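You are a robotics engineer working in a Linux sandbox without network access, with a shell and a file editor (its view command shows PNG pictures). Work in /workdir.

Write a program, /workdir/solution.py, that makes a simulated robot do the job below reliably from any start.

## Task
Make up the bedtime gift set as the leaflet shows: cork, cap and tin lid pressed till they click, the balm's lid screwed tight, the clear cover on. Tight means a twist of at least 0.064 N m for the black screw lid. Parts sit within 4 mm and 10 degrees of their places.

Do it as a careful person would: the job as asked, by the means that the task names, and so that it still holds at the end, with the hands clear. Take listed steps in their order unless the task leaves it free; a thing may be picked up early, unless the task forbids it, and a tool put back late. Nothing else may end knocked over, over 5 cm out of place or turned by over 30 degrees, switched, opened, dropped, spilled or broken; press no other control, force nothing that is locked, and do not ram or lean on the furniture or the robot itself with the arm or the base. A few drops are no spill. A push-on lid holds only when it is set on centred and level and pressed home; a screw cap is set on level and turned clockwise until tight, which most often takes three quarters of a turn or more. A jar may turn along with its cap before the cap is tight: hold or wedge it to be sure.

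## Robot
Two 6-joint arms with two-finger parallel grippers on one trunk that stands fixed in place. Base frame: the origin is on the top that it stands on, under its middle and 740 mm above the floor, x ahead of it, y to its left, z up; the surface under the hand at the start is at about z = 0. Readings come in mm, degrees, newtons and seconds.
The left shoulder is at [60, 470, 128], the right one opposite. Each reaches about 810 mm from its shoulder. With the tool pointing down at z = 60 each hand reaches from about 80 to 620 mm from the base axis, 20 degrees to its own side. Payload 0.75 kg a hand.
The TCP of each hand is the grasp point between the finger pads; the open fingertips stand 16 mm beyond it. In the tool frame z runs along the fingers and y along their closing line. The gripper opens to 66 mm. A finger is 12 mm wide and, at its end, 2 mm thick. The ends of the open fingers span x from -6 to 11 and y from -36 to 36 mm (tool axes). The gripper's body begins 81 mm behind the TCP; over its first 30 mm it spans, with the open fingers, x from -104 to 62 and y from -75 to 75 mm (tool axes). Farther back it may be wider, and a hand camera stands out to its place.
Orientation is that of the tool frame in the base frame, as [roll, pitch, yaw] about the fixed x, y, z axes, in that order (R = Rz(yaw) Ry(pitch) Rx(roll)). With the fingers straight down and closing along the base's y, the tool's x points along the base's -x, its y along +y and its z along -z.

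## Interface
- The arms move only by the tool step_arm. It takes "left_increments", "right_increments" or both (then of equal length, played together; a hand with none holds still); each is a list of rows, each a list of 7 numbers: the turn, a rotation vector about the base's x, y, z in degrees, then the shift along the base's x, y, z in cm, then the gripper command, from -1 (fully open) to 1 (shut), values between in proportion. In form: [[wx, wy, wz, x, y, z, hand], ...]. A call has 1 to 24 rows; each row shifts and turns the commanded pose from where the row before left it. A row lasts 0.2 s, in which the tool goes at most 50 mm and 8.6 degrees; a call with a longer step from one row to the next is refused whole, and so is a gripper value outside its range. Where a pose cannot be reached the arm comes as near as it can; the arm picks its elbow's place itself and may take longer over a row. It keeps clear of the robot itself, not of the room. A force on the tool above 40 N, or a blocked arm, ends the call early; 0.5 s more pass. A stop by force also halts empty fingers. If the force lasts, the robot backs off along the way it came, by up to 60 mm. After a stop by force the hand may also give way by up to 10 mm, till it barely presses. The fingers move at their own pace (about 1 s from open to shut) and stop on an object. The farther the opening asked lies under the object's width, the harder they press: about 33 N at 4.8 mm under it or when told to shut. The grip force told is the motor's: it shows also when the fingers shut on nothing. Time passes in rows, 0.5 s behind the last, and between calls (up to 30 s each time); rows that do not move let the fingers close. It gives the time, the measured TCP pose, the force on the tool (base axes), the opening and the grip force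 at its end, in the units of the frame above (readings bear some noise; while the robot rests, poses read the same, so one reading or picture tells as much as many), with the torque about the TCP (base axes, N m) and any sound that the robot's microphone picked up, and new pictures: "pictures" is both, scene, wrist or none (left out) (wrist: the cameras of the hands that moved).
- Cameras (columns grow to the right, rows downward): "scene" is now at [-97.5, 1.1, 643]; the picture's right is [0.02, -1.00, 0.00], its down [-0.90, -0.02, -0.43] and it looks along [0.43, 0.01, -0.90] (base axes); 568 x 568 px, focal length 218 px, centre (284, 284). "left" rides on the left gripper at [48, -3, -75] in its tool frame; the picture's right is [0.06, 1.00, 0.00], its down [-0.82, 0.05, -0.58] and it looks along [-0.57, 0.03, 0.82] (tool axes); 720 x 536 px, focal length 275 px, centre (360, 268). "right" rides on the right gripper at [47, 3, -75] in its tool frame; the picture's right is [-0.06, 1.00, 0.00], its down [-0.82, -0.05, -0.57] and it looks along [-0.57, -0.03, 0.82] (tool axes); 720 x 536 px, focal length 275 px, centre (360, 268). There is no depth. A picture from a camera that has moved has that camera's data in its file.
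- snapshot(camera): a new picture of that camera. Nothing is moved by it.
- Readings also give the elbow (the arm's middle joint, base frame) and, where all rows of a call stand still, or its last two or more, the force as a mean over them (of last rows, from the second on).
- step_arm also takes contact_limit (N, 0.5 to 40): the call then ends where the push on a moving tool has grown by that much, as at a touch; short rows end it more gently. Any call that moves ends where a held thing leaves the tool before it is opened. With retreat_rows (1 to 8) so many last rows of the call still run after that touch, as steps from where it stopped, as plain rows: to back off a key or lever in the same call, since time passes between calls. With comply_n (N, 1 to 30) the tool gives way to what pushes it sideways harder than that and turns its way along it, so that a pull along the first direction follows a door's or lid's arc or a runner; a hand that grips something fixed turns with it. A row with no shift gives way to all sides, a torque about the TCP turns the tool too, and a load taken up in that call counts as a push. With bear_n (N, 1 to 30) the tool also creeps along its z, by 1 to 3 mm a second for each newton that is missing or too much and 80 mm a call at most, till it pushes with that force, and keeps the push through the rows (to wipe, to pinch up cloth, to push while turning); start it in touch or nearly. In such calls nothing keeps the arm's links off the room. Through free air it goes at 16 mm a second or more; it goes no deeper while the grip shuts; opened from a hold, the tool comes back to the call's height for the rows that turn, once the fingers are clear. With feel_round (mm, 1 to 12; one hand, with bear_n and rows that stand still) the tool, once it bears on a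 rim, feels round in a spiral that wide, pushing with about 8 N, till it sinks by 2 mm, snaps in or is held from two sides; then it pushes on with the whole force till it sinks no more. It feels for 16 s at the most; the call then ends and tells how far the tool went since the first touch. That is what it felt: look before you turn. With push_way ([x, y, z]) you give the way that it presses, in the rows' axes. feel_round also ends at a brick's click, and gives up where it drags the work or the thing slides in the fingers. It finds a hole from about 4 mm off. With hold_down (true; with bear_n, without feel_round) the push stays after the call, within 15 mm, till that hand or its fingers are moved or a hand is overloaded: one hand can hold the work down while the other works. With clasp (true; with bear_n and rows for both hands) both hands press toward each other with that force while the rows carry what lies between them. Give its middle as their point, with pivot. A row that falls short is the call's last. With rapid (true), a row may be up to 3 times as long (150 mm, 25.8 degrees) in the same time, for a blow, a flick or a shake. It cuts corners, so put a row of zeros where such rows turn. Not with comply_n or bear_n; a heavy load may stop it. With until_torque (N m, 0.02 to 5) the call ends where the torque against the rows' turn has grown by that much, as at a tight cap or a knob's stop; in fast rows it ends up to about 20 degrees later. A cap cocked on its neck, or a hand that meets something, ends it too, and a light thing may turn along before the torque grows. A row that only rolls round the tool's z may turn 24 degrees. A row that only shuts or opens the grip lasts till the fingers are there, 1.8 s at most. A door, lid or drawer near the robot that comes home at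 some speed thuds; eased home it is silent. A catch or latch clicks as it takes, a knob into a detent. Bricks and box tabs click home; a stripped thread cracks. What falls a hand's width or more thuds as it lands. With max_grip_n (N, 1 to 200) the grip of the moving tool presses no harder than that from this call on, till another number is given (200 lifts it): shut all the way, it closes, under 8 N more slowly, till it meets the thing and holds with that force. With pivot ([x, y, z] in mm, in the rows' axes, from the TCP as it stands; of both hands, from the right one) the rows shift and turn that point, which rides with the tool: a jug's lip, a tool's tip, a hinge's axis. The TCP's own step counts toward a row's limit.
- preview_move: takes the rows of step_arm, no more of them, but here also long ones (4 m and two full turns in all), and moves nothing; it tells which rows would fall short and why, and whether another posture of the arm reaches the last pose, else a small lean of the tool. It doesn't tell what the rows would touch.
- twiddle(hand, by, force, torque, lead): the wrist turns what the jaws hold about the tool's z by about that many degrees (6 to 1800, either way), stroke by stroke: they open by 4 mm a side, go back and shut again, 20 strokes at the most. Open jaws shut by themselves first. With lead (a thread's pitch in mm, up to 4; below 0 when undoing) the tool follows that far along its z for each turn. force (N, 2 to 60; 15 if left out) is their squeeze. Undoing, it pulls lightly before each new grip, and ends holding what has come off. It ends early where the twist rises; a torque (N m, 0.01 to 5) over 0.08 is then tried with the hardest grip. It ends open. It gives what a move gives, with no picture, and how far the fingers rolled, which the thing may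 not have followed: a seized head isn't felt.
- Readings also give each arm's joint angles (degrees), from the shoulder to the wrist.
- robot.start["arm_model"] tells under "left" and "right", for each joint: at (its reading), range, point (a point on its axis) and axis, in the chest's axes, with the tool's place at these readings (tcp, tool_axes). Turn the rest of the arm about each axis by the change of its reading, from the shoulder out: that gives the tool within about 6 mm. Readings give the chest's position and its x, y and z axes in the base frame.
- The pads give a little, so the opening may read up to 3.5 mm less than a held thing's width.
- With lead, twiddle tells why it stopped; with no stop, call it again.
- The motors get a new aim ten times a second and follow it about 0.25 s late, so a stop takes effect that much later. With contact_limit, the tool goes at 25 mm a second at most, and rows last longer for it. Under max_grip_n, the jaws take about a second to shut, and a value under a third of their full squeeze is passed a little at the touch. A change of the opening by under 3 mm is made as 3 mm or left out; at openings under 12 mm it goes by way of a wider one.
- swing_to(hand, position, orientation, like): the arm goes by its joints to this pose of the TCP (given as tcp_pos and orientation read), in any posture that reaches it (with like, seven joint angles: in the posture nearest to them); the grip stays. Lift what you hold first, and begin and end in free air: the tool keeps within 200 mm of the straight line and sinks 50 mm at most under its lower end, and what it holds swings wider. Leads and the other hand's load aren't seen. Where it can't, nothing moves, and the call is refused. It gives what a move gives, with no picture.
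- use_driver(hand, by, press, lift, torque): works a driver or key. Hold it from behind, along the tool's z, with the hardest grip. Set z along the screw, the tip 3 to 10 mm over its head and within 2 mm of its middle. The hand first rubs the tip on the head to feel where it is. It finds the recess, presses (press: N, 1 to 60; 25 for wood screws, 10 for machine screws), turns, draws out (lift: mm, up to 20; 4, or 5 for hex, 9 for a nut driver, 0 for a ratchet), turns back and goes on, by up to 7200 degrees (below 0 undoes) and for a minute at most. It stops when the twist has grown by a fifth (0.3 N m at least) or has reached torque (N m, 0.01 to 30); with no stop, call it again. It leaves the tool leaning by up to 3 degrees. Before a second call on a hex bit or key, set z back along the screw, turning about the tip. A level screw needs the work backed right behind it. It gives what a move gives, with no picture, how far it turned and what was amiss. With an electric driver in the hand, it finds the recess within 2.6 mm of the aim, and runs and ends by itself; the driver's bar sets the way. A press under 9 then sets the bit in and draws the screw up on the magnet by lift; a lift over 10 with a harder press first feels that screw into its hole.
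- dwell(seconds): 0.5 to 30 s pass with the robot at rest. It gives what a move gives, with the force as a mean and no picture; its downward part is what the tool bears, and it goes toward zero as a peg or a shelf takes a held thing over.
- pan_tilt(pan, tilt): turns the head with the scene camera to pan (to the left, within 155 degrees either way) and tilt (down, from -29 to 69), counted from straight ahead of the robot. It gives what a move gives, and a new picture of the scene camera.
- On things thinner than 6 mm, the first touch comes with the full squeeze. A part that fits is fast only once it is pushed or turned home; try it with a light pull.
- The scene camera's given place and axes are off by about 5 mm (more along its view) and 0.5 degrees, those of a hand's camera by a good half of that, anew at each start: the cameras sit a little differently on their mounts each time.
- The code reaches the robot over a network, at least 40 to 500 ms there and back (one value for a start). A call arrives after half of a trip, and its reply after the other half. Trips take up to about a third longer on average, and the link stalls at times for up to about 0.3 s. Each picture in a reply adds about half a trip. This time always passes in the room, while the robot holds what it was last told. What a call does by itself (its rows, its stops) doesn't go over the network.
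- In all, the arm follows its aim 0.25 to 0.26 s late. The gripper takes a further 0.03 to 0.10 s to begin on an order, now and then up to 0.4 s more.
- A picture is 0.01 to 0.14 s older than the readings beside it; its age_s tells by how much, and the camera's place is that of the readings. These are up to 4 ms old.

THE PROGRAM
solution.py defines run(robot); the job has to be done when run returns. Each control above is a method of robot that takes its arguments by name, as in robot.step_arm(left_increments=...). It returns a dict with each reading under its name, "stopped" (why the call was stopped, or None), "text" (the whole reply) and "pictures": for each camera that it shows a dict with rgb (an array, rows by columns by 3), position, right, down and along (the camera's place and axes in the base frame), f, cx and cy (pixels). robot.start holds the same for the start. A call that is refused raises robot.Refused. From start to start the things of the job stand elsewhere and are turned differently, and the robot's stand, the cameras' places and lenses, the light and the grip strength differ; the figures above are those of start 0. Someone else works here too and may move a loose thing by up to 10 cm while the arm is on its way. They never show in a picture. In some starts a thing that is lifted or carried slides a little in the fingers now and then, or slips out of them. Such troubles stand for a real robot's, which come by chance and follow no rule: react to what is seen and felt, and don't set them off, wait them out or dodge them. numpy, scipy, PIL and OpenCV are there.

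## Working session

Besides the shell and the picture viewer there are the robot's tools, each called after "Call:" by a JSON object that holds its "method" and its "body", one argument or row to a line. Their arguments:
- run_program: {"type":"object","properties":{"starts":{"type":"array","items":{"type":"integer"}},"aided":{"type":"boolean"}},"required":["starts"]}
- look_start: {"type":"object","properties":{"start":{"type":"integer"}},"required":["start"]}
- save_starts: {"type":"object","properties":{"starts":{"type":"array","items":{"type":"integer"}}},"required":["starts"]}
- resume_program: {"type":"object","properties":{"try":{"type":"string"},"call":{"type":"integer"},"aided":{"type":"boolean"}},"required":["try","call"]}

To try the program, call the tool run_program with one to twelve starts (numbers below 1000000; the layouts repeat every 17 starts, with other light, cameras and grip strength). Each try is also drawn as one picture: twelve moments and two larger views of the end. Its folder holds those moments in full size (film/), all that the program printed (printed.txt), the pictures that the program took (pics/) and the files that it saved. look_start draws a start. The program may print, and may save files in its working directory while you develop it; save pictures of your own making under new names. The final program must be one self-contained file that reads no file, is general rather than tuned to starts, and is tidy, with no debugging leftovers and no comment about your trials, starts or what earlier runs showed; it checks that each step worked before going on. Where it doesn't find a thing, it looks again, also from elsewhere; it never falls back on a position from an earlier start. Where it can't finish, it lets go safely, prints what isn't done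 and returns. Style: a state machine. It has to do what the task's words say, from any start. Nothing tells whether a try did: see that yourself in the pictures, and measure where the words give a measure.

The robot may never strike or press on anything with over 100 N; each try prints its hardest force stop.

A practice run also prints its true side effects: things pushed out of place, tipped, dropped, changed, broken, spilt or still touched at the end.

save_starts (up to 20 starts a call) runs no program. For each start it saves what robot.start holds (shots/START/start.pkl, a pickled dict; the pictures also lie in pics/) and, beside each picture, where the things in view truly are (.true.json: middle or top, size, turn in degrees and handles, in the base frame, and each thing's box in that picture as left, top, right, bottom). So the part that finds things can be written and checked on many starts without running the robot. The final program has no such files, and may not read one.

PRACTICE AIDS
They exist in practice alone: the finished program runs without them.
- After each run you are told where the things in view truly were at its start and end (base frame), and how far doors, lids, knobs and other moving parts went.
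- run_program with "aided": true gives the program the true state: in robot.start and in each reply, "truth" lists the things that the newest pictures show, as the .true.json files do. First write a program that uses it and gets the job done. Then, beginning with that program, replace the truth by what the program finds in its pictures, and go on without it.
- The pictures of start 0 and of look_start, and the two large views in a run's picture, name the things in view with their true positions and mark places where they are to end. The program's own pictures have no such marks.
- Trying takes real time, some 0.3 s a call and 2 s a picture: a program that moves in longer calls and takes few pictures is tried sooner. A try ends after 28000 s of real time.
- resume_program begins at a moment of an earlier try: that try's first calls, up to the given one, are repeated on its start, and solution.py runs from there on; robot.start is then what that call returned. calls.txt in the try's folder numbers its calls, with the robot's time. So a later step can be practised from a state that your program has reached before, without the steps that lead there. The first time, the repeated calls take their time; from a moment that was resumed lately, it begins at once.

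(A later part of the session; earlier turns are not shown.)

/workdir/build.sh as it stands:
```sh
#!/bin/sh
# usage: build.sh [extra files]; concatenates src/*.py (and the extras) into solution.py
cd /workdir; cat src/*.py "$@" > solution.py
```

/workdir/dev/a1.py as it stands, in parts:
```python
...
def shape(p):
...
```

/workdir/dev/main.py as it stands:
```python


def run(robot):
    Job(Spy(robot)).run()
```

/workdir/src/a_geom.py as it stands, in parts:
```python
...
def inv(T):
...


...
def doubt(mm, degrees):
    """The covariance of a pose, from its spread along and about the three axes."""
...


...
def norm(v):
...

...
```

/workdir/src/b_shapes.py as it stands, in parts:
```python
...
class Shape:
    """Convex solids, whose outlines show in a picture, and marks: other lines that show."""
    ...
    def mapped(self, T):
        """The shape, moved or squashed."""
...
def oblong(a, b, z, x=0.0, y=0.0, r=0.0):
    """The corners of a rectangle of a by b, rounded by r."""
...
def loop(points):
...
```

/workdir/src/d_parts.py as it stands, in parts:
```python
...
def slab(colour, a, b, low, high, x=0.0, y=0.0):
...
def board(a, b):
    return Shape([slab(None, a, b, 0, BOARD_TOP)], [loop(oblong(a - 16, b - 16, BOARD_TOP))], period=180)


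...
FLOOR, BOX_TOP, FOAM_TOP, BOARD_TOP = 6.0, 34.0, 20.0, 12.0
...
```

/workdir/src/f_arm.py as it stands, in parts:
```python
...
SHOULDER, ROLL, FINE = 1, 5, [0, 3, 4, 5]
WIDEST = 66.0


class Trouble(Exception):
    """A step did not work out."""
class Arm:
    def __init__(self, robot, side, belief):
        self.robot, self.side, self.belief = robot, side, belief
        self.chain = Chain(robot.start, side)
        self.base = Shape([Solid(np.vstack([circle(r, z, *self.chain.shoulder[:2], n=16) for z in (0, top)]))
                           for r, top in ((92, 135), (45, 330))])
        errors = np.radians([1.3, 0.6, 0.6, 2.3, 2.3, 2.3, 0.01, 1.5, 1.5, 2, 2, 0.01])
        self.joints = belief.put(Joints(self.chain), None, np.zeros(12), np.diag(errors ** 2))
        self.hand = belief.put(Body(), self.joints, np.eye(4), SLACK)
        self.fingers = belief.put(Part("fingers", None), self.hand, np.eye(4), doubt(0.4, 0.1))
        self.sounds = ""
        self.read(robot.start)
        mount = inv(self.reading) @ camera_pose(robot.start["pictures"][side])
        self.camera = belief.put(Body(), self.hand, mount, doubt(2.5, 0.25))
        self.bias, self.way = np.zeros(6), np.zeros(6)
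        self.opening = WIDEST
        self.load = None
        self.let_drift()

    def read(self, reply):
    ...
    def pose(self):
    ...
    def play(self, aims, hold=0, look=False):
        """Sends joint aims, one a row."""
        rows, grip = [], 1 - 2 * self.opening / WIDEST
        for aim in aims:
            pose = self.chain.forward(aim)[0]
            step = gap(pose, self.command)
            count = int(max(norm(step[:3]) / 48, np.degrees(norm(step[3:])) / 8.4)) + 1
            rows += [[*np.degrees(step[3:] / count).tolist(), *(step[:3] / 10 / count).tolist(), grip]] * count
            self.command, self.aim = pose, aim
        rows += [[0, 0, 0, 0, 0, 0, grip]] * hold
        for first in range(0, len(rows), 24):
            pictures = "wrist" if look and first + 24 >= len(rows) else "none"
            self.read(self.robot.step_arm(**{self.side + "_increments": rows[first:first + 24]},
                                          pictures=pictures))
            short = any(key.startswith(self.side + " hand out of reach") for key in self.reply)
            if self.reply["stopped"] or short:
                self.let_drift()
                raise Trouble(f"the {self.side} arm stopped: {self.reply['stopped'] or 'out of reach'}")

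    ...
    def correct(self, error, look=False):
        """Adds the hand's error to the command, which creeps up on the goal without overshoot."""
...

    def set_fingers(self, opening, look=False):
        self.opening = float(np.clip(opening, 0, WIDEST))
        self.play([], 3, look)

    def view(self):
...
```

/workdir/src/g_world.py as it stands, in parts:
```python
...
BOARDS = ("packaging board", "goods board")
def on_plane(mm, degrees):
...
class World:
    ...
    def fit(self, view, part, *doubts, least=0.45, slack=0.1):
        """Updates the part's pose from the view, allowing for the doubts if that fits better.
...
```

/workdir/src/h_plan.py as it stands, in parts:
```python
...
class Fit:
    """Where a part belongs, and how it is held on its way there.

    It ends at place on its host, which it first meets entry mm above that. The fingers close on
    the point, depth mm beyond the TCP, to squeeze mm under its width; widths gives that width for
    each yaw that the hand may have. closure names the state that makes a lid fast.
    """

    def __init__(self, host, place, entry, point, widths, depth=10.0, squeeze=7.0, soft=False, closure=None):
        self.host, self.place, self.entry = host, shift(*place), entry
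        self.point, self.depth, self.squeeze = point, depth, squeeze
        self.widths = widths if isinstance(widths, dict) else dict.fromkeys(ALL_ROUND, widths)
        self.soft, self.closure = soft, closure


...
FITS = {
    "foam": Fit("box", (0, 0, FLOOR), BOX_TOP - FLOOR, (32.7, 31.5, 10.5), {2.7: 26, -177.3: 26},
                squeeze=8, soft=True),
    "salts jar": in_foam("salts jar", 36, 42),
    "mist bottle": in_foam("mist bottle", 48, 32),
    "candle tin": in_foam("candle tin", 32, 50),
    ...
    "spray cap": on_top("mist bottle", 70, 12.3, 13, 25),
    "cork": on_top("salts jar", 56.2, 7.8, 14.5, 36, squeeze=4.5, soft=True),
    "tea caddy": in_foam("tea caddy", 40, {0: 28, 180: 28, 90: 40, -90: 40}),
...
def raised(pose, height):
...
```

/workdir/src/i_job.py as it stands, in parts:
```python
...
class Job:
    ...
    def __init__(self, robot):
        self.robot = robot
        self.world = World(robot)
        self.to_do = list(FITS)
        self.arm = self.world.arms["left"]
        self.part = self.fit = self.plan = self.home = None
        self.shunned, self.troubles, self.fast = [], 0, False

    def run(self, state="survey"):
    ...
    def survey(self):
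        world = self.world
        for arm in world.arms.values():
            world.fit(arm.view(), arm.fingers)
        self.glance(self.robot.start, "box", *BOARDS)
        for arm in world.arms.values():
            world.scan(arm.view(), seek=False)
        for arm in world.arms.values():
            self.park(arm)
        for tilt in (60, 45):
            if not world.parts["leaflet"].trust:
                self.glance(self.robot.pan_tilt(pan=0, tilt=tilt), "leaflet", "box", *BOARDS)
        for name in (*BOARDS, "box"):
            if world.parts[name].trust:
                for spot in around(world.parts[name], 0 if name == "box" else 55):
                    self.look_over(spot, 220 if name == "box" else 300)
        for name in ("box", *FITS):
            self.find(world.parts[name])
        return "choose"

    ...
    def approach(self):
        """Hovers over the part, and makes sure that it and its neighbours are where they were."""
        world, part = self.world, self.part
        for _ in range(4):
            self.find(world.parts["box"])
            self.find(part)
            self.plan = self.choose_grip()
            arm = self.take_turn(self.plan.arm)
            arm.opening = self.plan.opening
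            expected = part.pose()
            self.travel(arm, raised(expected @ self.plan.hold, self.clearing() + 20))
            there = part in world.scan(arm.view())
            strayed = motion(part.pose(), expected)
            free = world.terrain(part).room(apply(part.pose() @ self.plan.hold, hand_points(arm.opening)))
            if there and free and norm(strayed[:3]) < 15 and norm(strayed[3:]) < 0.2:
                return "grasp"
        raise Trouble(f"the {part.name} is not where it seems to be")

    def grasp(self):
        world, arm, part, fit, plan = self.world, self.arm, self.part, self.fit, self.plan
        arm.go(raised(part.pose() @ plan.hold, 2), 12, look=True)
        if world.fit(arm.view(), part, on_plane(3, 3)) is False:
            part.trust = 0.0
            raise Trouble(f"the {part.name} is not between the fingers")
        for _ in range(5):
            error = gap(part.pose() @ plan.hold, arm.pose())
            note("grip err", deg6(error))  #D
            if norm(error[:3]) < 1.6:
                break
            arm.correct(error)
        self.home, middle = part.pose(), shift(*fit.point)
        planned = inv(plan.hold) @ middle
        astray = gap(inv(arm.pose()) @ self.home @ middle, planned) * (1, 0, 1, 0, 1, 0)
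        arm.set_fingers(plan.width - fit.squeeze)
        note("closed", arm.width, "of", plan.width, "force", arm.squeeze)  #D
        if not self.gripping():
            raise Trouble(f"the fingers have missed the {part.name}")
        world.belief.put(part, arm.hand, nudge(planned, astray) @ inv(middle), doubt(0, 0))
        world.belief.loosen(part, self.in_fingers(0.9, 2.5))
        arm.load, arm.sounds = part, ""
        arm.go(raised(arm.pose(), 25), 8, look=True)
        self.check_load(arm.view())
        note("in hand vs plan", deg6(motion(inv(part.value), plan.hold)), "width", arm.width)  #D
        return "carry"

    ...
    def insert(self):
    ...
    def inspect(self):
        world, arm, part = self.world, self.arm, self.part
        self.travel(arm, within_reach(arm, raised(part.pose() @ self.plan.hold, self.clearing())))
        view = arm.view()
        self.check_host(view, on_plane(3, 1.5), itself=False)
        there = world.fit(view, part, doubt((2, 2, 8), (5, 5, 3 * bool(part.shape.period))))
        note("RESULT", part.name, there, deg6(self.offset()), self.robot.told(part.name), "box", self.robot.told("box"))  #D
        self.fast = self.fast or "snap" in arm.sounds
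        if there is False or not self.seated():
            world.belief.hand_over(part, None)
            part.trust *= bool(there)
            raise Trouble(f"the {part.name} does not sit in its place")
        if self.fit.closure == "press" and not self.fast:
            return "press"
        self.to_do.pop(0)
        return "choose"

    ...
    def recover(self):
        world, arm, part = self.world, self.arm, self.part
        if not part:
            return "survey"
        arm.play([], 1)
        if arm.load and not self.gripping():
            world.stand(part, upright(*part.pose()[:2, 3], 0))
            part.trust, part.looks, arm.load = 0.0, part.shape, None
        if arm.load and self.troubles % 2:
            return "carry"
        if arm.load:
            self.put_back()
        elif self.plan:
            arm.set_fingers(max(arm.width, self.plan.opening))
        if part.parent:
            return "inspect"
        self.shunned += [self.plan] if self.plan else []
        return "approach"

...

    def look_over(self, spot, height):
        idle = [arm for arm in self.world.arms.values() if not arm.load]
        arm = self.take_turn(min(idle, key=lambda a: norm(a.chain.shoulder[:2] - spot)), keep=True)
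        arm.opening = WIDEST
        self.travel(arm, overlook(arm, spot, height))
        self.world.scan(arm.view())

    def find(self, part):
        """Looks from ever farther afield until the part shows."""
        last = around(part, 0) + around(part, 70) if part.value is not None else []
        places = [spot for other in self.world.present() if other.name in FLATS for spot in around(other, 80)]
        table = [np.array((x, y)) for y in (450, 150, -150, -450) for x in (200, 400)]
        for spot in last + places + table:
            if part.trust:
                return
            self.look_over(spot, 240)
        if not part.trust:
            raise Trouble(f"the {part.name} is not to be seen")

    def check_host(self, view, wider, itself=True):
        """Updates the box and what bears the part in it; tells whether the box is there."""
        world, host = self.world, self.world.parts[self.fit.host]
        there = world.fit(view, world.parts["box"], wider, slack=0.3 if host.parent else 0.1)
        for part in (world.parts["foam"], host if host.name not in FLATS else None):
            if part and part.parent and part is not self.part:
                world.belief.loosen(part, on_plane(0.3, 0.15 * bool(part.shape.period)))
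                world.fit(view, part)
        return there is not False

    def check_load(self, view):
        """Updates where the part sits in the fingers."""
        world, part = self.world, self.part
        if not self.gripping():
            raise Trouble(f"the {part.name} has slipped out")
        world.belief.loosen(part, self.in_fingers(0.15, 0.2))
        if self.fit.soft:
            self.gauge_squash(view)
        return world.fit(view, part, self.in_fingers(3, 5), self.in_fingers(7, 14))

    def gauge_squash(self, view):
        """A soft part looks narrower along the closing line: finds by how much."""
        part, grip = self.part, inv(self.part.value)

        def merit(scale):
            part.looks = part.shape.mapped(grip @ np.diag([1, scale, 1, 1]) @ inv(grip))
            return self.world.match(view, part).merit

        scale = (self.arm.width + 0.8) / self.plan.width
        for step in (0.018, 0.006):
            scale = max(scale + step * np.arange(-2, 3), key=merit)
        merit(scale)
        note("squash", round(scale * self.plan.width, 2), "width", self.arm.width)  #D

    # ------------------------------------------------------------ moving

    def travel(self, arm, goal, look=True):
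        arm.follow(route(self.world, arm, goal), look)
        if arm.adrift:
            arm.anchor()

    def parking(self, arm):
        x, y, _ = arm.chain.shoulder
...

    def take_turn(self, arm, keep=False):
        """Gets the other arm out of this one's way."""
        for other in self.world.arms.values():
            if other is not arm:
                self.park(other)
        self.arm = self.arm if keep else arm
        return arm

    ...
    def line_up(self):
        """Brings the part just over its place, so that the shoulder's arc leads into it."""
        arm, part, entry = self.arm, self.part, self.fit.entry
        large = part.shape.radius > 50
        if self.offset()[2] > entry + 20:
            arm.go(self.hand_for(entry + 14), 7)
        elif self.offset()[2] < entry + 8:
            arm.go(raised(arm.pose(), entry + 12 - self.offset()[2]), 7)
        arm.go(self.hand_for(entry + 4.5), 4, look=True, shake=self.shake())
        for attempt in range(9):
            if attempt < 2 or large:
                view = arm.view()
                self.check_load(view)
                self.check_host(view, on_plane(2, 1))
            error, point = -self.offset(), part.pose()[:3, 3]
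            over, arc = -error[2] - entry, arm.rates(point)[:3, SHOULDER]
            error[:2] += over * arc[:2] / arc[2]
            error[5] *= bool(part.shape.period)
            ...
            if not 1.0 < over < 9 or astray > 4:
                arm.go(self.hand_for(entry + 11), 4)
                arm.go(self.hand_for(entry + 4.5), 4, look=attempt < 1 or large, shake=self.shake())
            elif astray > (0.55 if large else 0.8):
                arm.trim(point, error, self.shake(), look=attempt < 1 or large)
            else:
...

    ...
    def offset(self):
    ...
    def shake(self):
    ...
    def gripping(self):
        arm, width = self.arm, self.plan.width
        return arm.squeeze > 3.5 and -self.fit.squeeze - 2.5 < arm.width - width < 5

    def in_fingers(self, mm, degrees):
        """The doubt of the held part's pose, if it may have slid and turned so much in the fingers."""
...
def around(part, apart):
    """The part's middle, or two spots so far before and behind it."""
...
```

```bash
cd /workdir; python3 - <<'EOF'
def sub(path,*pairs):
    s=open(path).read()
    for a,b in pairs:
        assert s.count(a)==1,(path,a,s.count(a))
        s=s.replace(a,b)
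    open(path,'w').write(s)
open('dev/ed.py','w').write('''def sub(path,*pairs):
    s=open(path).read()
    for a,b in pairs:
        assert s.count(a)==1,(path,a,s.count(a))
        s=s.replace(a,b)
    open(path,'w').write(s)
''')
sub('src/d_parts.py',("Shape([slab(None, a, b, 0, BOARD_TOP)], [loop(oblong(a - 16, b - 16, BOARD_TOP))], period=180)",
 "Shape([slab(None, a, b, 0, BOARD_TOP)], [loop(oblong(a - 16, b - 16, BOARD_TOP))],\n                 period=180, bulk=[slab(None, a, b, 0, BOARD_TOP - 3)])"))
sub('src/f_arm.py',
 ("WIDEST = 66.0\n","WIDEST, HARDEST = 66.0, 200.0\n"),
 ("        self.opening = WIDEST\n","        self.opening, self.grip_limit = WIDEST, HARDEST\n"),
 ("                                          pictures=pictures))","                                          pictures=pictures, max_grip_n=self.grip_limit))"),
 ("""    def set_fingers(self, opening, look=False):
        self.opening = float(np.clip(opening, 0, WIDEST))
        self.play([], 3, look)
""","""    def set_fingers(self, opening, limit=HARDEST):
        self.opening, self.grip_limit = float(np.clip(opening, 0, WIDEST)), limit
        self.play([], 3)
"""))
sub('src/h_plan.py',
 ("""the point, depth mm beyond the TCP, to squeeze mm under its width; widths gives that width for
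    each yaw that the hand may have. closure names the state that makes a lid fast.""",
  """the point, depth mm beyond the TCP, with at most force newtons; widths gives the part's width for
    each yaw that the hand may have. closure names the state that makes a lid fast."""),
 ("depth=10.0, squeeze=7.0, soft=False, closure=None","depth=10.0, force=HARDEST, closure=None"),
 ("self.point, self.depth, self.squeeze = point, depth, squeeze","self.point, self.depth, self.force = point, depth, force"),
 ("self.soft, self.closure = soft, closure","self.soft, self.closure = force < HARDEST, closure"),
 ("(32.7, 31.5, 10.5), {2.7: 26, -177.3: 26},\n                squeeze=8, soft=True)","(32.5, 31.5, 10.5), {1.5: 26, -178.5: 26}, force=12)"),
 ("squeeze=4.5, soft=True)","force=11)"))
sub('src/i_job.py',
 ("""        for name in (*BOARDS, "box"):
            if world.parts[name].trust:
                for spot in around(world.parts[name], 0 if name == "box" else 55):
                    self.look_over(spot, 220 if name == "box" else 300)
        for name in ("box", *FITS):
            self.find(world.parts[name])
""","""        for board in (world.parts[name] for name in reversed(BOARDS)):
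            for spot in around(board, 55) if board.trust else []:
                self.look_over(spot, 300)
            self.find(world.parts["box"])
            self.look_over(world.parts["box"].pose()[:2, 3], 170, self.arm)
        for name in FITS:
            self.find(world.parts[name])
"""),
 ("        self.shunned, self.troubles, self.fast = [], 0, False\n        return \"approach\"","        self.plan, self.shunned, self.troubles, self.fast = None, [], 0, False\n        return \"approach\""),
 ("raised(part.pose() @ plan.hold, 2), 12, look=True)","raised(part.pose() @ plan.hold, 0.5), 12, look=True)"),
 ("""            if norm(error[:3]) < 1.6:
                break
            arm.correct(error)
        self.home""","""            if norm(error[:3] * (1, 1, 1 if fit.closure else 0.5)) < 1.7:
                break
            arm.correct(0.75 * error)
        self.home"""),
 ("arm.set_fingers(plan.width - fit.squeeze)","arm.set_fingers(0, fit.force)"),
 ("""        self.check_host(view, on_plane(3, 1.5), itself=False)
        there = world.fit(view, part, doubt((2, 2, 8), (5, 5, 3 * bool(part.shape.period))))
""","""        self.check_host(view, on_plane(3, 1.5), least=0.55)
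        there = world.fit(view, part, doubt((3, 3, 9), (6, 7, 3 * bool(part.shape.period))))
"""),
 ("""        if arm.load and not self.gripping():
            world.stand""","""        if arm.load and not self.gripping():
            if norm(self.offset()[:2]) < 25:
                return "release"
            world.stand"""),
 ("""    def look_over(self, spot, height):
        idle = [arm for arm in self.world.arms.values() if not arm.load]
        arm = self.take_turn(min(idle, key=lambda a: norm(a.chain.shoulder[:2] - spot)), keep=True)
""","""    def look_over(self, spot, height, arm=None):
        idle = [arm for arm in self.world.arms.values() if not arm.load]
        arm = self.take_turn(arm or min(idle, key=lambda a: norm(a.chain.shoulder[:2] - spot)))
"""),
 ("""        if not part.trust:
            raise Trouble(f"the {part.name} is not to be seen")""","""        if not part.trust:
            self.troubles += 3
            raise Trouble(f"the {part.name} is not to be seen")"""),
 ("def check_host(self, view, wider, itself=True):","def check_host(self, view, wider, least=0.45):"),
 ("wider, slack=0.3 if host.parent else 0.1)","wider, least=least, slack=0.3 if host.parent else 0.1)"),
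 ("""        if self.fit.soft:
            self.gauge_squash(view)
        return world.fit(view, part, self.in_fingers(3, 5), self.in_fingers(7, 14))
""","""        if self.fit.soft:
            grip, scale = inv(part.value), (self.arm.width + 0.8) / self.plan.width
            part.looks = part.shape.mapped(grip @ np.diag([1, scale, 1, 1]) @ inv(grip))
        if not (self.fit.soft and part.shape.period):  # a squashed part's corners tell nothing
            world.fit(view, part, self.in_fingers(3, 5), self.in_fingers(7, 14))
"""),
 ("""    def take_turn(self, arm, keep=False):""","""    def take_turn(self, arm):"""),
 ("""        self.arm = self.arm if keep else arm
        return arm""","""        self.arm = arm
        return arm"""),
 ("""        arm, width = self.arm, self.plan.width
        return arm.squeeze > 3.5 and -self.fit.squeeze - 2.5 < arm.width - width < 5
""","""        arm, width = self.plan.arm, self.plan.width
        return arm.squeeze > 3.5 and (4 if self.fit.soft else width - 6) < arm.width < width + 5
"""),
 ("astray > (0.55 if large else 0.8)","astray > (1.0 if self.fit.soft else 0.55 if large else 0.8)"),
 ("if attempt < 2 or large:","if attempt < 2 or watched:"),
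 ("        large = part.shape.radius > 50\n","        large = part.shape.radius > 50\n        watched = large and not self.fit.soft\n"),
 ("look=attempt < 1 or large, shake=self.shake())","look=attempt < 1 or watched, shake=self.shake())"),
 ("look=attempt < 1 or large)","look=attempt < 1 or watched)"),
)
s=open('src/i_job.py').read()
a=s.index("    def gauge_squash"); b=s.index("    # ------------------------------------------------------------ moving")
s=s[:a]+s[b:]
open('src/i_job.py','w').write(s)
EOF
grep -n "self.arm\b" src/i_job.py | head -50
```

```text
16:        self.arm = self.world.arms["left"]
50:            self.look_over(world.parts["box"].pose()[:2, 3], 170, self.arm)
81:        world, arm, part, fit, plan = self.world, self.arm, self.part, self.fit, self.plan
108:        world, arm, box = self.world, self.arm, self.world.parts["box"]
121:        arm, entry = self.arm, self.fit.entry
144:        arm = self.arm
155:        world, arm, part = self.world, self.arm, self.part
163:        world, arm, part = self.world, self.arm, self.part
181:        world, arm, part = self.world, self.arm, self.part
215:        world, arm, part = self.world, self.arm, self.part
236:        if self.arm.load:
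291:            grip, scale = inv(part.value), (self.arm.width + 0.8) / self.plan.width
316:        self.arm = arm
329:        arm, part, entry = self.arm, self.part, self.fit.entry
357:        arm, part = self.arm, self.part
364:        arm, part = self.arm, self.part
```

```bash
cd /workdir; python3 - <<'EOF'
import sys; sys.path.insert(0,'dev')
from ed import sub
sub('src/i_job.py',
 ("""        for board in (world.parts[name] for name in reversed(BOARDS)):
            for spot in around(board, 55) if board.trust else []:
                self.look_over(spot, 300)
            self.find(world.parts["box"])
            self.look_over(world.parts["box"].pose()[:2, 3], 170, self.arm)
""","""        box = world.parts["box"]
        for board in [world.parts[name] for name in reversed(BOARDS) if world.parts[name].trust]:
            arm = self.nearest_idle(board.pose()[:2, 3])
            for spot in around(board, 55):
                self.look_over(arm, spot, 300)
            self.find(box)
            self.look_over(arm, box.pose()[:2, 3], 170)
"""),
 ("""    def look_over(self, spot, height, arm=None):
        idle = [arm for arm in self.world.arms.values() if not arm.load]
        arm = self.take_turn(arm or min(idle, key=lambda a: norm(a.chain.shoulder[:2] - spot)))
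""","""    def nearest_idle(self, spot):
        idle = [arm for arm in self.world.arms.values() if not arm.load]
        return min(idle, key=lambda arm: norm(arm.chain.shoulder[:2] - spot))

    def look_over(self, arm, spot, height):
        self.take_turn(arm)
"""),
 ("self.look_over(spot, 240)","self.look_over(self.nearest_idle(spot), spot, 240)"),
 ("""            arm = self.take_turn(self.plan.arm)
""","""            arm = self.arm = self.plan.arm
            self.take_turn(arm)
"""),
 ("""        self.arm = arm
        return arm
""",""),
 ("arm, width = self.plan.arm, self.plan.width","arm, width = self.arm, self.plan.width"),
)
EOF
./build.sh dev/trace.py dev/main.py; cat dev/fake.py | head -50; time python3 dev/fake.py 0 | tail -5; grep -E "plan|TROUBLE" /tmp/fake/log.txt | cut -c1-150 | head -40
```

```text
"""kinematic dry run of solution.py: vision stubbed, truth from the saved start"""
import sys,pickle,json,glob,os,numpy as np
G={}; exec(compile(open('/workdir/solution.py').read(),'solution.py','exec'),G)
globals().update({k:v for k,v in G.items() if not k.startswith('__')})
class Fake:
    class Refused(Exception): pass
    def __init__(s,n):
        s.start=pickle.load(open(f'/workdir/shots/{n}/start.pkl','rb'))
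        s.start['truth']=list({t['name']:t for f in glob.glob(f'/workdir/shots/{n}/pics/000_*.true.json') for t in json.load(open(f))['things']}.values())
        names=[t['name'] for t in s.start['truth']]
        for nm,c,top in (('gift goods board',[325,-360,6],12),('gift packaging board',[320,300,6],12),('gift set leaflet',[590,-30,133],265)):
            if nm not in names: s.start['truth'].append(dict(name=nm,centre=c,yaw=-90,tilt=0,foot_top_z=[0,top]))
        s.r=dict(s.start); s.ch={a:Chain(s.start,a) for a in('left','right')}; s.q={a:s.ch[a].at.copy() for a in s.ch}; s.T={a:s.ch[a].forward(s.q[a])[0] for a in s.ch}; s.t=0
    def step_arm(s,**k):
        for a in s.ch:
            rows=k.get(a+'_increments')
            if not rows: continue
            assert 1<=len(rows)<=24
            for r in rows:
                assert norm(r[:3])<=8.6 and norm(r[3:6])<=5 and -1<=r[6]<=1
                s.T[a]=nudge(s.T[a],np.r_[np.array(r[3:6])*10,np.radians(r[:3])]); q=s.ch[a].inverse(s.T[a],s.q[a]); s.q[a]=s.q[a] if q is None else q
            s.t+=.2*len(rows)+.9; T=s.ch[a].forward(s.q[a])[0]
            s.r[a+'_tcp_pos']=T[:3,3].tolist(); s.r[a+'_orientation']=Rotation.from_matrix(T[:3,:3]).as_euler('xyz',degrees=True).tolist()
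            s.r[a+'_joint angles']=np.insert(np.degrees(s.q[a]),2,0).tolist(); s.r[a+'_grip_width']=(1-r[6])*33; s.r[a+'_gripper_force']=20
            s.r['heard']='snap' if r[6]==1 and len(rows)==4 else None
        s.r['time_s']=s.t; s.r.pop('arm_model',0); return dict(s.r)
    def twiddle(s,**k): return dict(s.r,text='tight')
    def swing_to(s,**k): return dict(s.r)
    def pan_tilt(s,**k): return dict(s.r)
G['PLAY'][:]=1e-9; G['SAG'][:]=0
G['World'].fit=lambda *a,**k:True
G['World'].scan=lambda s,*a,**k:s.present()
G['Arm'].view=lambda s:None
G['Job'].gauge_squash=lambda *a:None
def glance(j,*a):
    for n,p in j.world.parts.items():
        T=j.robot.pose(n)
        if p.value is None and T is not None: j.world.belief.put(p,None,T,doubt(1,1)); p.trust=1
G['Job'].glance=glance
G['checkpoint']=lambda *a:None
os.makedirs('/tmp/fake',exist_ok=True); os.chdir('/tmp/fake')
for n in map(int,sys.argv[1:]):
    open('log.txt','w'); f=Fake(n); t=time.process_time(); G['DEV']['calls']=0
    G['run'](f); print(n,'sim',round(f.t),'cpu',round(time.process_time()-t),'calls',G['DEV']['calls'],flush=True)
grasp: the fingers have missed the foam
grasp: the fingers have missed the foam
grasp: the fingers have missed the foam
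Not done: foam, salts jar, mist bottle, candle tin, tin lid, spray cap, cork, tea caddy, balm jar, screw lid, green roll-on, purple roll-on, cover
0 sim 90 cpu 1 calls 45
 11    25 plan left foam cost 5.71 yaw -16.50 9.50 lean 7.00 spin 0.00 stretch 0.95
 14    33 TROUBLE grasp the fingers have missed the foam
 16    36 plan left foam cost 8.71 yaw -16.50 9.50 lean 7.00 spin 0.00 stretch 0.95
 19    42 TROUBLE grasp the fingers have missed the foam
 21    45 plan left foam cost 11.71 yaw -16.50 9.50 lean 7.00 spin 0.00 stretch 0.95
 24    51 TROUBLE grasp the fingers have missed the foam
 26    54 plan left foam cost 14.71 yaw -16.50 9.50 lean 7.00 spin 0.00 stretch 0.95
 29    60 TROUBLE grasp the fingers have missed the foam
 31    62 plan left foam cost 17.71 yaw -16.50 9.50 lean 7.00 spin 0.00 stretch 0.95
 34    69 TROUBLE grasp the fingers have missed the foam
 36    71 plan left foam cost 20.71 yaw -16.50 9.50 lean 7.00 spin 0.00 stretch 0.95
 39    78 TROUBLE grasp the fingers have missed the foam
 41    80 plan left foam cost 23.71 yaw -16.50 9.50 lean 7.00 spin 0.00 stretch 0.95
 44    87 TROUBLE grasp the fingers have missed the foam
real	0m1.985s
user	0m2.040s
sys	0m0.116s
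```

```bash
cd /workdir; sed -i "s/G\['Job'\].gauge_squash=lambda \*a:None/G['Job'].gripping=lambda s:True/" dev/fake.py; time python3 dev/fake.py 0 | tail -5; grep -E "plan |TROUBLE" /tmp/fake/log.txt | grep -v "vs plan" | cut -c1-150 | head -40; python3 dev/fake.py 1 2 3 4 5 6 7 8 9 10 11 12 13 14 15 16 | cut -c1-150
```

```text
The gift set is made up.
0 sim 422 cpu 12 calls 181
 11    25 plan left foam cost 5.71 yaw -16.50 9.50 lean 7.00 spin 0.00 stretch 0.95
 22    54 plan right salts jar cost 2.66 yaw 21.00 38.00 lean 0.00 spin 0.00 stretch 0.91
 35    87 plan right mist bottle cost 2.05 yaw 36.00 53.00 lean 0.00 spin 0.00 stretch 0.84
 47   116 plan right candle tin cost 2.51 yaw 36.00 53.00 lean 0.00 spin 0.00 stretch 0.76
 59   143 plan right tin lid cost 4.72 yaw -9.00 -22.00 lean 0.00 spin -30.00 stretch 0.76
 77   182 plan right spray cap cost 4.01 yaw 36.00 53.00 lean 0.00 spin 0.00 stretch 0.86
 88   207 plan right cork cost 4.94 yaw 21.00 53.00 lean 0.00 spin 15.00 stretch 0.93
106   247 plan right tea caddy cost 2.88 yaw -15.00 8.00 lean 0.00 spin 0.00 stretch 0.68
118   275 plan right balm jar cost 8.67 yaw 89.00 98.00 lean 7.00 spin 0.00 stretch 0.71
130   304 plan right screw lid cost 4.02 yaw 36.00 53.00 lean 0.00 spin 0.00 stretch 0.74
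143   328 plan right green roll-on cost 2.02 yaw 36.00 53.00 lean 0.00 spin 0.00 stretch 0.81
155   355 plan right purple roll-on cost 2.19 yaw 51.00 68.00 lean 0.00 spin 0.00 stretch 0.87
167   384 plan left cover cost 6.69 yaw -108.00 -82.00 lean 28.00 spin 0.00 stretch 0.88
The gift set is made up.
1 sim 431 cpu 10 calls 179
The gift set is made up.
2 sim 420 cpu 11 calls 181
The gift set is made up.
3 sim 421 cpu 12 calls 181
The gift set is made up.
4 sim 423 cpu 9 calls 177
The gift set is made up.
5 sim 422 cpu 12 calls 181
The gift set is made up.
6 sim 422 cpu 10 calls 179
The gift set is made up.
7 sim 421 cpu 11 calls 181
The gift set is made up.
8 sim 424 cpu 12 calls 181
The gift set is made up.
9 sim 421 cpu 11 calls 181
The gift set is made up.
10 sim 432 cpu 11 calls 181
The gift set is made up.
11 sim 419 cpu 11 calls 180
The gift set is made up.
12 sim 420 cpu 10 calls 179
The gift set is made up.
13 sim 432 cpu 9 calls 178
The gift set is made up.
14 sim 422 cpu 11 calls 182
The gift set is made up.
15 sim 410 cpu 10 calls 175
The gift set is made up.
16 sim 423 cpu 10 calls 181
real	0m10.940s
user	0m12.294s
sys	0m0.132s
```

Call:
{"method": "run_program", "body": {
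  "starts": [0,1,2,5,8,13],
  "aided": true
}}

```text
start 0: the program ran to its end; ended at 905 s after 374 calls; force stops 1, the hardest at 40 N; side effects: none; picture: runs/014_start0/film.png
truly, at the start (base frame, mm): purple gift box base middle [304.0, -73.0, 17.0], turned -82.0 degrees; pink foam insert middle [242.0, 387.0, 22.0], turned -108.0 degrees; bath salts jar middle [410.0, -458.0, 44.0], turned -99.0 degrees; pillow mist bottle middle [424.0, -374.0, 57.0], turned -99.0 degrees; travel candle tin middle [432.0, -294.0, 36.0], turned -99.0 degrees; purple roll-on oil middle [276.0, -441.0, 47.0], turned -99.0 degrees; green roll-on oil middle [369.0, -274.0, 47.0], turned -99.0 degrees; square balm jar middle [350.0, -402.0, 35.0], turned -91.0 degrees; teal tea caddy middle [359.0, -336.0, 42.0], turned -105.0 degrees; clear gift cover middle [401.0, 334.0, 73.0], turned -108.0 degrees; cork stopper middle [212.0, -425.0, 22.0], turned 81.0 degrees; white spray cap middle [231.0, -312.0, 25.0], turned 81.0 degrees; copper tin lid middle [304.0, -268.0, 18.0], turned 81.0 degrees; black screw lid middle [283.0, -366.0, 19.0], turned 81.0 degrees; gift goods board middle [325.0, -358.0, 6.0], turned -99.0 degrees; gift set leaflet middle [604.0, -33.0, 133.0], turned -90.0 degrees
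truly, at the end (base frame, mm): purple gift box base middle [297.0, -69.0, 17.0], turned -87.0 degrees; pink foam insert middle [296.0, -69.0, 16.0], turned -87.0 degrees; bath salts jar middle [322.0, -2.0, 38.0], turned -90.0 degrees; pillow mist bottle middle [329.0, -66.0, 51.0], turned -59.0 degrees; travel candle tin middle [329.0, -130.0, 30.0], turned -88.0 degrees; purple roll-on oil middle [276.0, -441.0, 47.0], turned -99.0 degrees; green roll-on oil middle [369.0, -274.0, 47.0], turned -99.0 degrees; square balm jar middle [350.0, -402.0, 35.0], turned -91.0 degrees; teal tea caddy middle [265.0, -144.0, 36.0], turned -86.0 degrees; clear gift cover middle [401.0, 334.0, 73.0], turned -108.0 degrees; cork stopper middle [322.0, -2.0, 73.0], turned 87.0 degrees; white spray cap middle [329.0, -66.0, 88.0], turned 129.0 degrees; copper tin lid middle [329.0, -130.0, 52.0], turned 21.0 degrees; black screw lid middle [283.0, -366.0, 19.0], turned 81.0 degrees; gift goods board middle [325.0, -358.0, 6.0], turned -99.0 degrees; gift packaging board middle [325.0, 360.0, 6.0], turned -108.0 degrees
insert: the foam does not go into its place
insert: the foam does not go into its place
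insert: the spray cap does not go into its place
inspect: the spray cap does not sit in its place
inspect: the tea caddy does not sit in its place
approach: no grip on the tea caddy leaves room for the hand
approach: no grip on the tea caddy leaves room for the hand
approach: no grip on the tea caddy leaves room for the hand
approach: no grip on the tea caddy leaves room for the hand
approach: no grip on the tea caddy leaves room for the hand
approach: no grip on the tea caddy leaves room for the hand
Not done: tea caddy, balm jar, screw lid, green roll-on, purple roll-on, cover

start 1: the program ran to its end; ended at 861 s after 319 calls; force stops 1, the hardest at 40 N; side effects: none; picture: runs/014_start1/film.png
truly, at the start (base frame, mm): purple gift box base middle [303.0, 38.0, 17.0], turned -108.0 degrees; pink foam insert middle [237.0, 341.0, 22.0], turned -96.0 degrees; bath salts jar middle [433.0, -424.0, 44.0], turned -83.0 degrees; pillow mist bottle middle [423.0, -339.0, 57.0], turned -83.0 degrees; travel candle tin middle [409.0, -260.0, 36.0], turned -83.0 degrees; purple roll-on oil middle [300.0, -445.0, 47.0], turned -83.0 degrees; green roll-on oil middle [343.0, -258.0, 47.0], turned -83.0 degrees; square balm jar middle [361.0, -387.0, 35.0], turned -75.0 degrees; teal tea caddy middle [351.0, -321.0, 42.0], turned -89.0 degrees; clear gift cover middle [405.0, 324.0, 73.0], turned -96.0 degrees; cork stopper middle [235.0, -447.0, 22.0], turned 97.0 degrees; white spray cap middle [221.0, -333.0, 25.0], turned 97.0 degrees; copper tin lid middle [279.0, -271.0, 18.0], turned 97.0 degrees; black screw lid middle [286.0, -371.0, 19.0], turned 97.0 degrees; gift set leaflet middle [593.0, -53.0, 133.0], turned -90.0 degrees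; gift packaging board middle [325.0, 332.0, 6.0], turned -96.0 degrees
truly, at the end (base frame, mm): purple gift box base middle [302.0, 38.0, 17.0], turned -110.0 degrees; pink foam insert middle [302.0, 39.0, 16.0], turned -110.0 degrees; bath salts jar middle [352.0, 90.0, 38.0], turned -113.0 degrees; pillow mist bottle middle [334.0, 29.0, 51.0], turned -111.0 degrees; travel candle tin middle [308.0, -31.0, 30.0], turned -109.0 degrees; purple roll-on oil middle [292.0, 123.0, 41.0], turned -109.0 degrees; green roll-on oil middle [278.0, 82.0, 41.0], turned -112.0 degrees; square balm jar middle [263.0, 33.0, 29.0], turned -110.0 degrees; teal tea caddy middle [244.0, -18.0, 36.0], turned -110.0 degrees; clear gift cover middle [303.0, 37.0, 67.0], turned -110.0 degrees; cork stopper middle [352.0, 90.0, 73.0], turned 55.0 degrees; white spray cap middle [334.0, 29.0, 88.0], turned 109.0 degrees; copper tin lid middle [308.0, -31.0, 52.0], turned 70.0 degrees; black screw lid middle [263.0, 33.0, 52.0], turned 2.0 degrees; gift goods board middle [324.0, -351.0, 6.0], turned -83.0 degrees; gift packaging board middle [325.0, 332.0, 6.0], turned -96.0 degrees
insert: the spray cap does not go into its place
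inspect: the green roll-on does not sit in its place
The gift set is made up.

start 2: the program ran to its end; ended at 629 s after 251 calls; force stops 0; side effects: none; picture: runs/014_start2/film.png
truly, at the start (base frame, mm): purple gift box base middle [291.0, -63.0, 17.0], turned -96.0 degrees; pink foam insert middle [235.0, 236.0, 22.0], turned -90.0 degrees; bath salts jar middle [443.0, -425.0, 44.0], turned -84.0 degrees; pillow mist bottle middle [435.0, -341.0, 57.0], turned -84.0 degrees; travel candle tin middle [422.0, -262.0, 36.0], turned -84.0 degrees; purple roll-on oil middle [309.0, -444.0, 47.0], turned -84.0 degrees; green roll-on oil middle [356.0, -258.0, 47.0], turned -84.0 degrees; square balm jar middle [371.0, -387.0, 35.0], turned -76.0 degrees; teal tea caddy middle [362.0, -321.0, 42.0], turned -90.0 degrees; clear gift cover middle [403.0, 236.0, 73.0], turned -90.0 degrees; cork stopper middle [244.0, -445.0, 22.0], turned 96.0 degrees; white spray cap middle [233.0, -331.0, 25.0], turned 96.0 degrees; copper tin lid middle [292.0, -269.0, 18.0], turned 96.0 degrees; black screw lid middle [297.0, -369.0, 19.0], turned 96.0 degrees; gift goods board middle [335.0, -351.0, 6.0], turned -84.0 degrees; gift packaging board middle [323.0, 236.0, 6.0], turned -90.0 degrees
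truly, at the end (base frame, mm): purple gift box base middle [286.0, -69.0, 17.0], turned -100.0 degrees; pink foam insert middle [286.0, -69.0, 16.0], turned -100.0 degrees; bath salts jar middle [329.0, -8.0, 38.0], turned -103.0 degrees; pillow mist bottle middle [320.0, -72.0, 51.0], turned -100.0 degrees; travel candle tin middle [304.0, -135.0, 30.0], turned -99.0 degrees; purple roll-on oil middle [309.0, -444.0, 47.0], turned -84.0 degrees; green roll-on oil middle [356.0, -258.0, 47.0], turned -84.0 degrees; square balm jar middle [371.0, -387.0, 35.0], turned -76.0 degrees; teal tea caddy middle [239.0, -133.0, 36.0], turned -100.0 degrees; clear gift cover middle [403.0, 236.0, 73.0], turned -90.0 degrees; cork stopper middle [329.0, -8.0, 73.0], turned 155.0 degrees; white spray cap middle [320.0, -72.0, 88.0], turned 112.0 degrees; copper tin lid middle [304.0, -135.0, 52.0], turned 98.0 degrees; black screw lid middle [297.0, -369.0, 19.0], turned 96.0 degrees; gift goods board middle [335.0, -351.0, 6.0], turned -84.0 degrees; gift packaging board middle [323.0, 236.0, 6.0], turned -90.0 degrees
inspect: the foam does not sit in its place
inspect: the tea caddy does not sit in its place
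inspect: the tea caddy does not sit in its place
approach: no grip on the tea caddy leaves room for the hand
approach: no grip on the tea caddy leaves room for the hand
approach: no grip on the tea caddy leaves room for the hand
approach: no grip on the tea caddy leaves room for the hand
approach: no grip on the tea caddy leaves room for the hand
Not done: tea caddy, balm jar, screw lid, green roll-on, purple roll-on, cover

start 5: the program ran to its end; ended at 620 s after 262 calls; force stops 1, the hardest at 40 N; side effects: none; picture: runs/014_start5/film.png
truly, at the start (base frame, mm): purple gift box base middle [284.0, -62.0, 17.0], turned -71.0 degrees; pink foam insert middle [220.0, 294.0, 22.0], turned -103.0 degrees; bath salts jar middle [439.0, -451.0, 44.0], turned -90.0 degrees; pillow mist bottle middle [440.0, -366.0, 57.0], turned -90.0 degrees; travel candle tin middle [435.0, -286.0, 36.0], turned -90.0 degrees; purple roll-on oil middle [304.0, -456.0, 47.0], turned -90.0 degrees; green roll-on oil middle [370.0, -276.0, 47.0], turned -90.0 degrees; square balm jar middle [372.0, -406.0, 35.0], turned -82.0 degrees; teal tea caddy middle [370.0, -339.0, 42.0], turned -96.0 degrees; clear gift cover middle [384.0, 256.0, 73.0], turned -103.0 degrees; cork stopper middle [239.0, -451.0, 22.0], turned 90.0 degrees; white spray cap middle [240.0, -336.0, 25.0], turned 90.0 degrees; copper tin lid middle [305.0, -281.0, 18.0], turned 90.0 degrees; black screw lid middle [300.0, -381.0, 19.0], turned 90.0 degrees; gift set leaflet middle [600.0, -30.0, 133.0], turned -90.0 degrees; gift goods board middle [340.0, -366.0, 6.0], turned -90.0 degrees
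truly, at the end (base frame, mm): purple gift box base middle [281.0, -64.0, 17.0], turned -76.0 degrees; pink foam insert middle [280.0, -64.0, 16.0], turned -76.0 degrees; bath salts jar middle [293.0, 7.0, 38.0], turned -74.0 degrees; pillow mist bottle middle [312.0, -54.0, 51.0], turned -76.0 degrees; travel candle tin middle [324.0, -118.0, 30.0], turned -75.0 degrees; purple roll-on oil middle [304.0, -456.0, 47.0], turned -90.0 degrees; green roll-on oil middle [370.0, -276.0, 47.0], turned -90.0 degrees; square balm jar middle [372.0, -406.0, 35.0], turned -82.0 degrees; teal tea caddy middle [265.0, -143.0, 36.0], turned -76.0 degrees; clear gift cover middle [384.0, 256.0, 73.0], turned -103.0 degrees; cork stopper middle [293.0, 7.0, 73.0], turned 143.0 degrees; white spray cap middle [312.0, -54.0, 88.0], turned 119.0 degrees; copper tin lid middle [324.0, -118.0, 52.0], turned 122.0 degrees; black screw lid middle [300.0, -381.0, 19.0], turned 90.0 degrees; gift goods board middle [340.0, -366.0, 6.0], turned -90.0 degrees; gift packaging board middle [306.0, 274.0, 6.0], turned -103.0 degrees
grasp: the left arm stopped: stopped in row 2 (left hand): the force on the tool passed its limit at 40 N (the readings are from after the stop); the commanded pose is now the measured one
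inspect: the foam does not sit in its place
inspect: the tea caddy does not sit in its place
inspect: the tea caddy does not sit in its place
approach: no grip on the tea caddy leaves room for the hand
approach: no grip on the tea caddy leaves room for the hand
approach: no grip on the tea caddy leaves room for the hand
approach: no grip on the tea caddy leaves room for the hand
approach: no grip on the tea caddy leaves room for the hand
Not done: tea caddy, balm jar, screw lid, green roll-on, purple roll-on, cover

start 8: the program ran to its end; ended at 665 s after 244 calls; force stops 1, the hardest at 40 N; side effects: none; picture: runs/014_start8/film.png
truly, at the start (base frame, mm): purple gift box base middle [248.0, -59.0, 17.0], turned -72.0 degrees; pink foam insert middle [219.0, 283.0, 22.0], turned -100.0 degrees; bath salts jar middle [449.0, -472.0, 44.0], turned -90.0 degrees; pillow mist bottle middle [449.0, -387.0, 57.0], turned -90.0 degrees; travel candle tin middle [444.0, -307.0, 36.0], turned -90.0 degrees; purple roll-on oil middle [314.0, -476.0, 47.0], turned -90.0 degrees; green roll-on oil middle [379.0, -296.0, 47.0], turned -90.0 degrees; square balm jar middle [381.0, -426.0, 35.0], turned -82.0 degrees; teal tea caddy middle [379.0, -359.0, 42.0], turned -96.0 degrees; clear gift cover middle [385.0, 253.0, 73.0], turned -100.0 degrees; cork stopper middle [249.0, -471.0, 22.0], turned 90.0 degrees; white spray cap middle [249.0, -356.0, 25.0], turned 90.0 degrees; copper tin lid middle [314.0, -301.0, 18.0], turned 90.0 degrees; black screw lid middle [309.0, -401.0, 19.0], turned 90.0 degrees; gift set leaflet middle [600.0, -30.0, 133.0], turned -90.0 degrees; gift goods board middle [349.0, -386.0, 6.0], turned -90.0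 degrees
truly, at the end (base frame, mm): purple gift box base middle [241.0, -60.0, 17.0], turned -77.0 degrees; pink foam insert middle [240.0, -60.0, 16.0], turned -77.0 degrees; bath salts jar middle [254.0, 11.0, 38.0], turned -73.0 degrees; pillow mist bottle middle [272.0, -51.0, 51.0], turned -78.0 degrees; travel candle tin middle [283.0, -116.0, 30.0], turned -75.0 degrees; purple roll-on oil middle [314.0, -476.0, 47.0], turned -90.0 degrees; green roll-on oil middle [379.0, -296.0, 47.0], turned -90.0 degrees; square balm jar middle [381.0, -426.0, 35.0], turned -82.0 degrees; teal tea caddy middle [222.0, -139.0, 36.0], turned -76.0 degrees; clear gift cover middle [385.0, 253.0, 73.0], turned -100.0 degrees; cork stopper middle [254.0, 11.0, 73.0], turned -178.0 degrees; white spray cap middle [272.0, -51.0, 88.0], turned 128.0 degrees; copper tin lid middle [283.0, -116.0, 52.0], turned 105.0 degrees; black screw lid middle [309.0, -401.0, 19.0], turned 90.0 degrees; gift goods board middle [349.0, -386.0, 6.0], turned -90.0 degrees; gift packaging board middle [306.0, 267.0, 6.0], turned -100.0 degrees
inspect: the tea caddy does not sit in its place
approach: no grip on the tea caddy leaves room for the hand
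approach: no grip on the tea caddy leaves room for the hand
approach: no grip on the tea caddy leaves room for the hand
approach: no grip on the tea caddy leaves room for the hand
approach: no grip on the tea caddy leaves room for the hand
approach: no grip on the tea caddy leaves room for the hand
Not done: tea caddy, balm jar, screw lid, green roll-on, purple roll-on, cover

start 13: the program ran to its end; ended at 574 s after 240 calls; force stops 0; side effects: none; picture: runs/014_start13/film.png
truly, at the start (base frame, mm): purple gift box base middle [263.0, 58.0, 17.0], turned -76.0 degrees; pink foam insert middle [245.0, 347.0, 22.0], turned -89.0 degrees; bath salts jar middle [438.0, -460.0, 44.0], turned -92.0 degrees; pillow mist bottle middle [441.0, -375.0, 57.0], turned -92.0 degrees; travel candle tin middle [439.0, -295.0, 36.0], turned -92.0 degrees; purple roll-on oil middle [303.0, -461.0, 47.0], turned -92.0 degrees; green roll-on oil middle [374.0, -283.0, 47.0], turned -92.0 degrees; square balm jar middle [372.0, -413.0, 35.0], turned -84.0 degrees; teal tea caddy middle [372.0, -346.0, 42.0], turned -97.0 degrees; clear gift cover middle [413.0, 351.0, 73.0], turned -89.0 degrees; cork stopper middle [239.0, -454.0, 22.0], turned 88.0 degrees; white spray cap middle [242.0, -339.0, 25.0], turned 88.0 degrees; copper tin lid middle [309.0, -286.0, 18.0], turned 88.0 degrees; black screw lid middle [301.0, -386.0, 19.0], turned 88.0 degrees; gift set leaflet middle [574.0, -14.0, 133.0], turned -90.0 degrees; gift goods board middle [341.0, -372.0, 6.0], turned -92.0 degrees
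truly, at the end (base frame, mm): purple gift box base middle [262.0, 53.0, 17.0], turned -80.0 degrees; pink foam insert middle [262.0, 54.0, 16.0], turned -80.0 degrees; bath salts jar middle [281.0, 124.0, 38.0], turned -83.0 degrees; pillow mist bottle middle [294.0, 62.0, 51.0], turned -82.0 degrees; travel candle tin middle [302.0, -2.0, 30.0], turned -79.0 degrees; purple roll-on oil middle [303.0, -461.0, 47.0], turned -92.0 degrees; green roll-on oil middle [374.0, -283.0, 47.0], turned -92.0 degrees; square balm jar middle [372.0, -413.0, 35.0], turned -84.0 degrees; teal tea caddy middle [241.0, -23.0, 36.0], turned -80.0 degrees; clear gift cover middle [413.0, 351.0, 73.0], turned -89.0 degrees; cork stopper middle [281.0, 124.0, 73.0], turned -135.0 degrees; white spray cap middle [294.0, 62.0, 88.0], turned 115.0 degrees; copper tin lid middle [302.0, -2.0, 53.0], turned -138.0 degrees; black screw lid middle [301.0, -386.0, 19.0], turned 88.0 degrees; gift goods board middle [341.0, -372.0, 6.0], turned -92.0 degrees; gift packaging board middle [333.0, 349.0, 6.0], turned -89.0 degrees
inspect: the tea caddy does not sit in its place
inspect: the tea caddy does not sit in its place
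approach: no grip on the tea caddy leaves room for the hand
approach: no grip on the tea caddy leaves room for the hand
approach: no grip on the tea caddy leaves room for the hand
approach: no grip on the tea caddy leaves room for the hand
approach: no grip on the tea caddy leaves room for the hand
Not done: tea caddy, balm jar, screw lid, green roll-on, purple roll-on, cover
```

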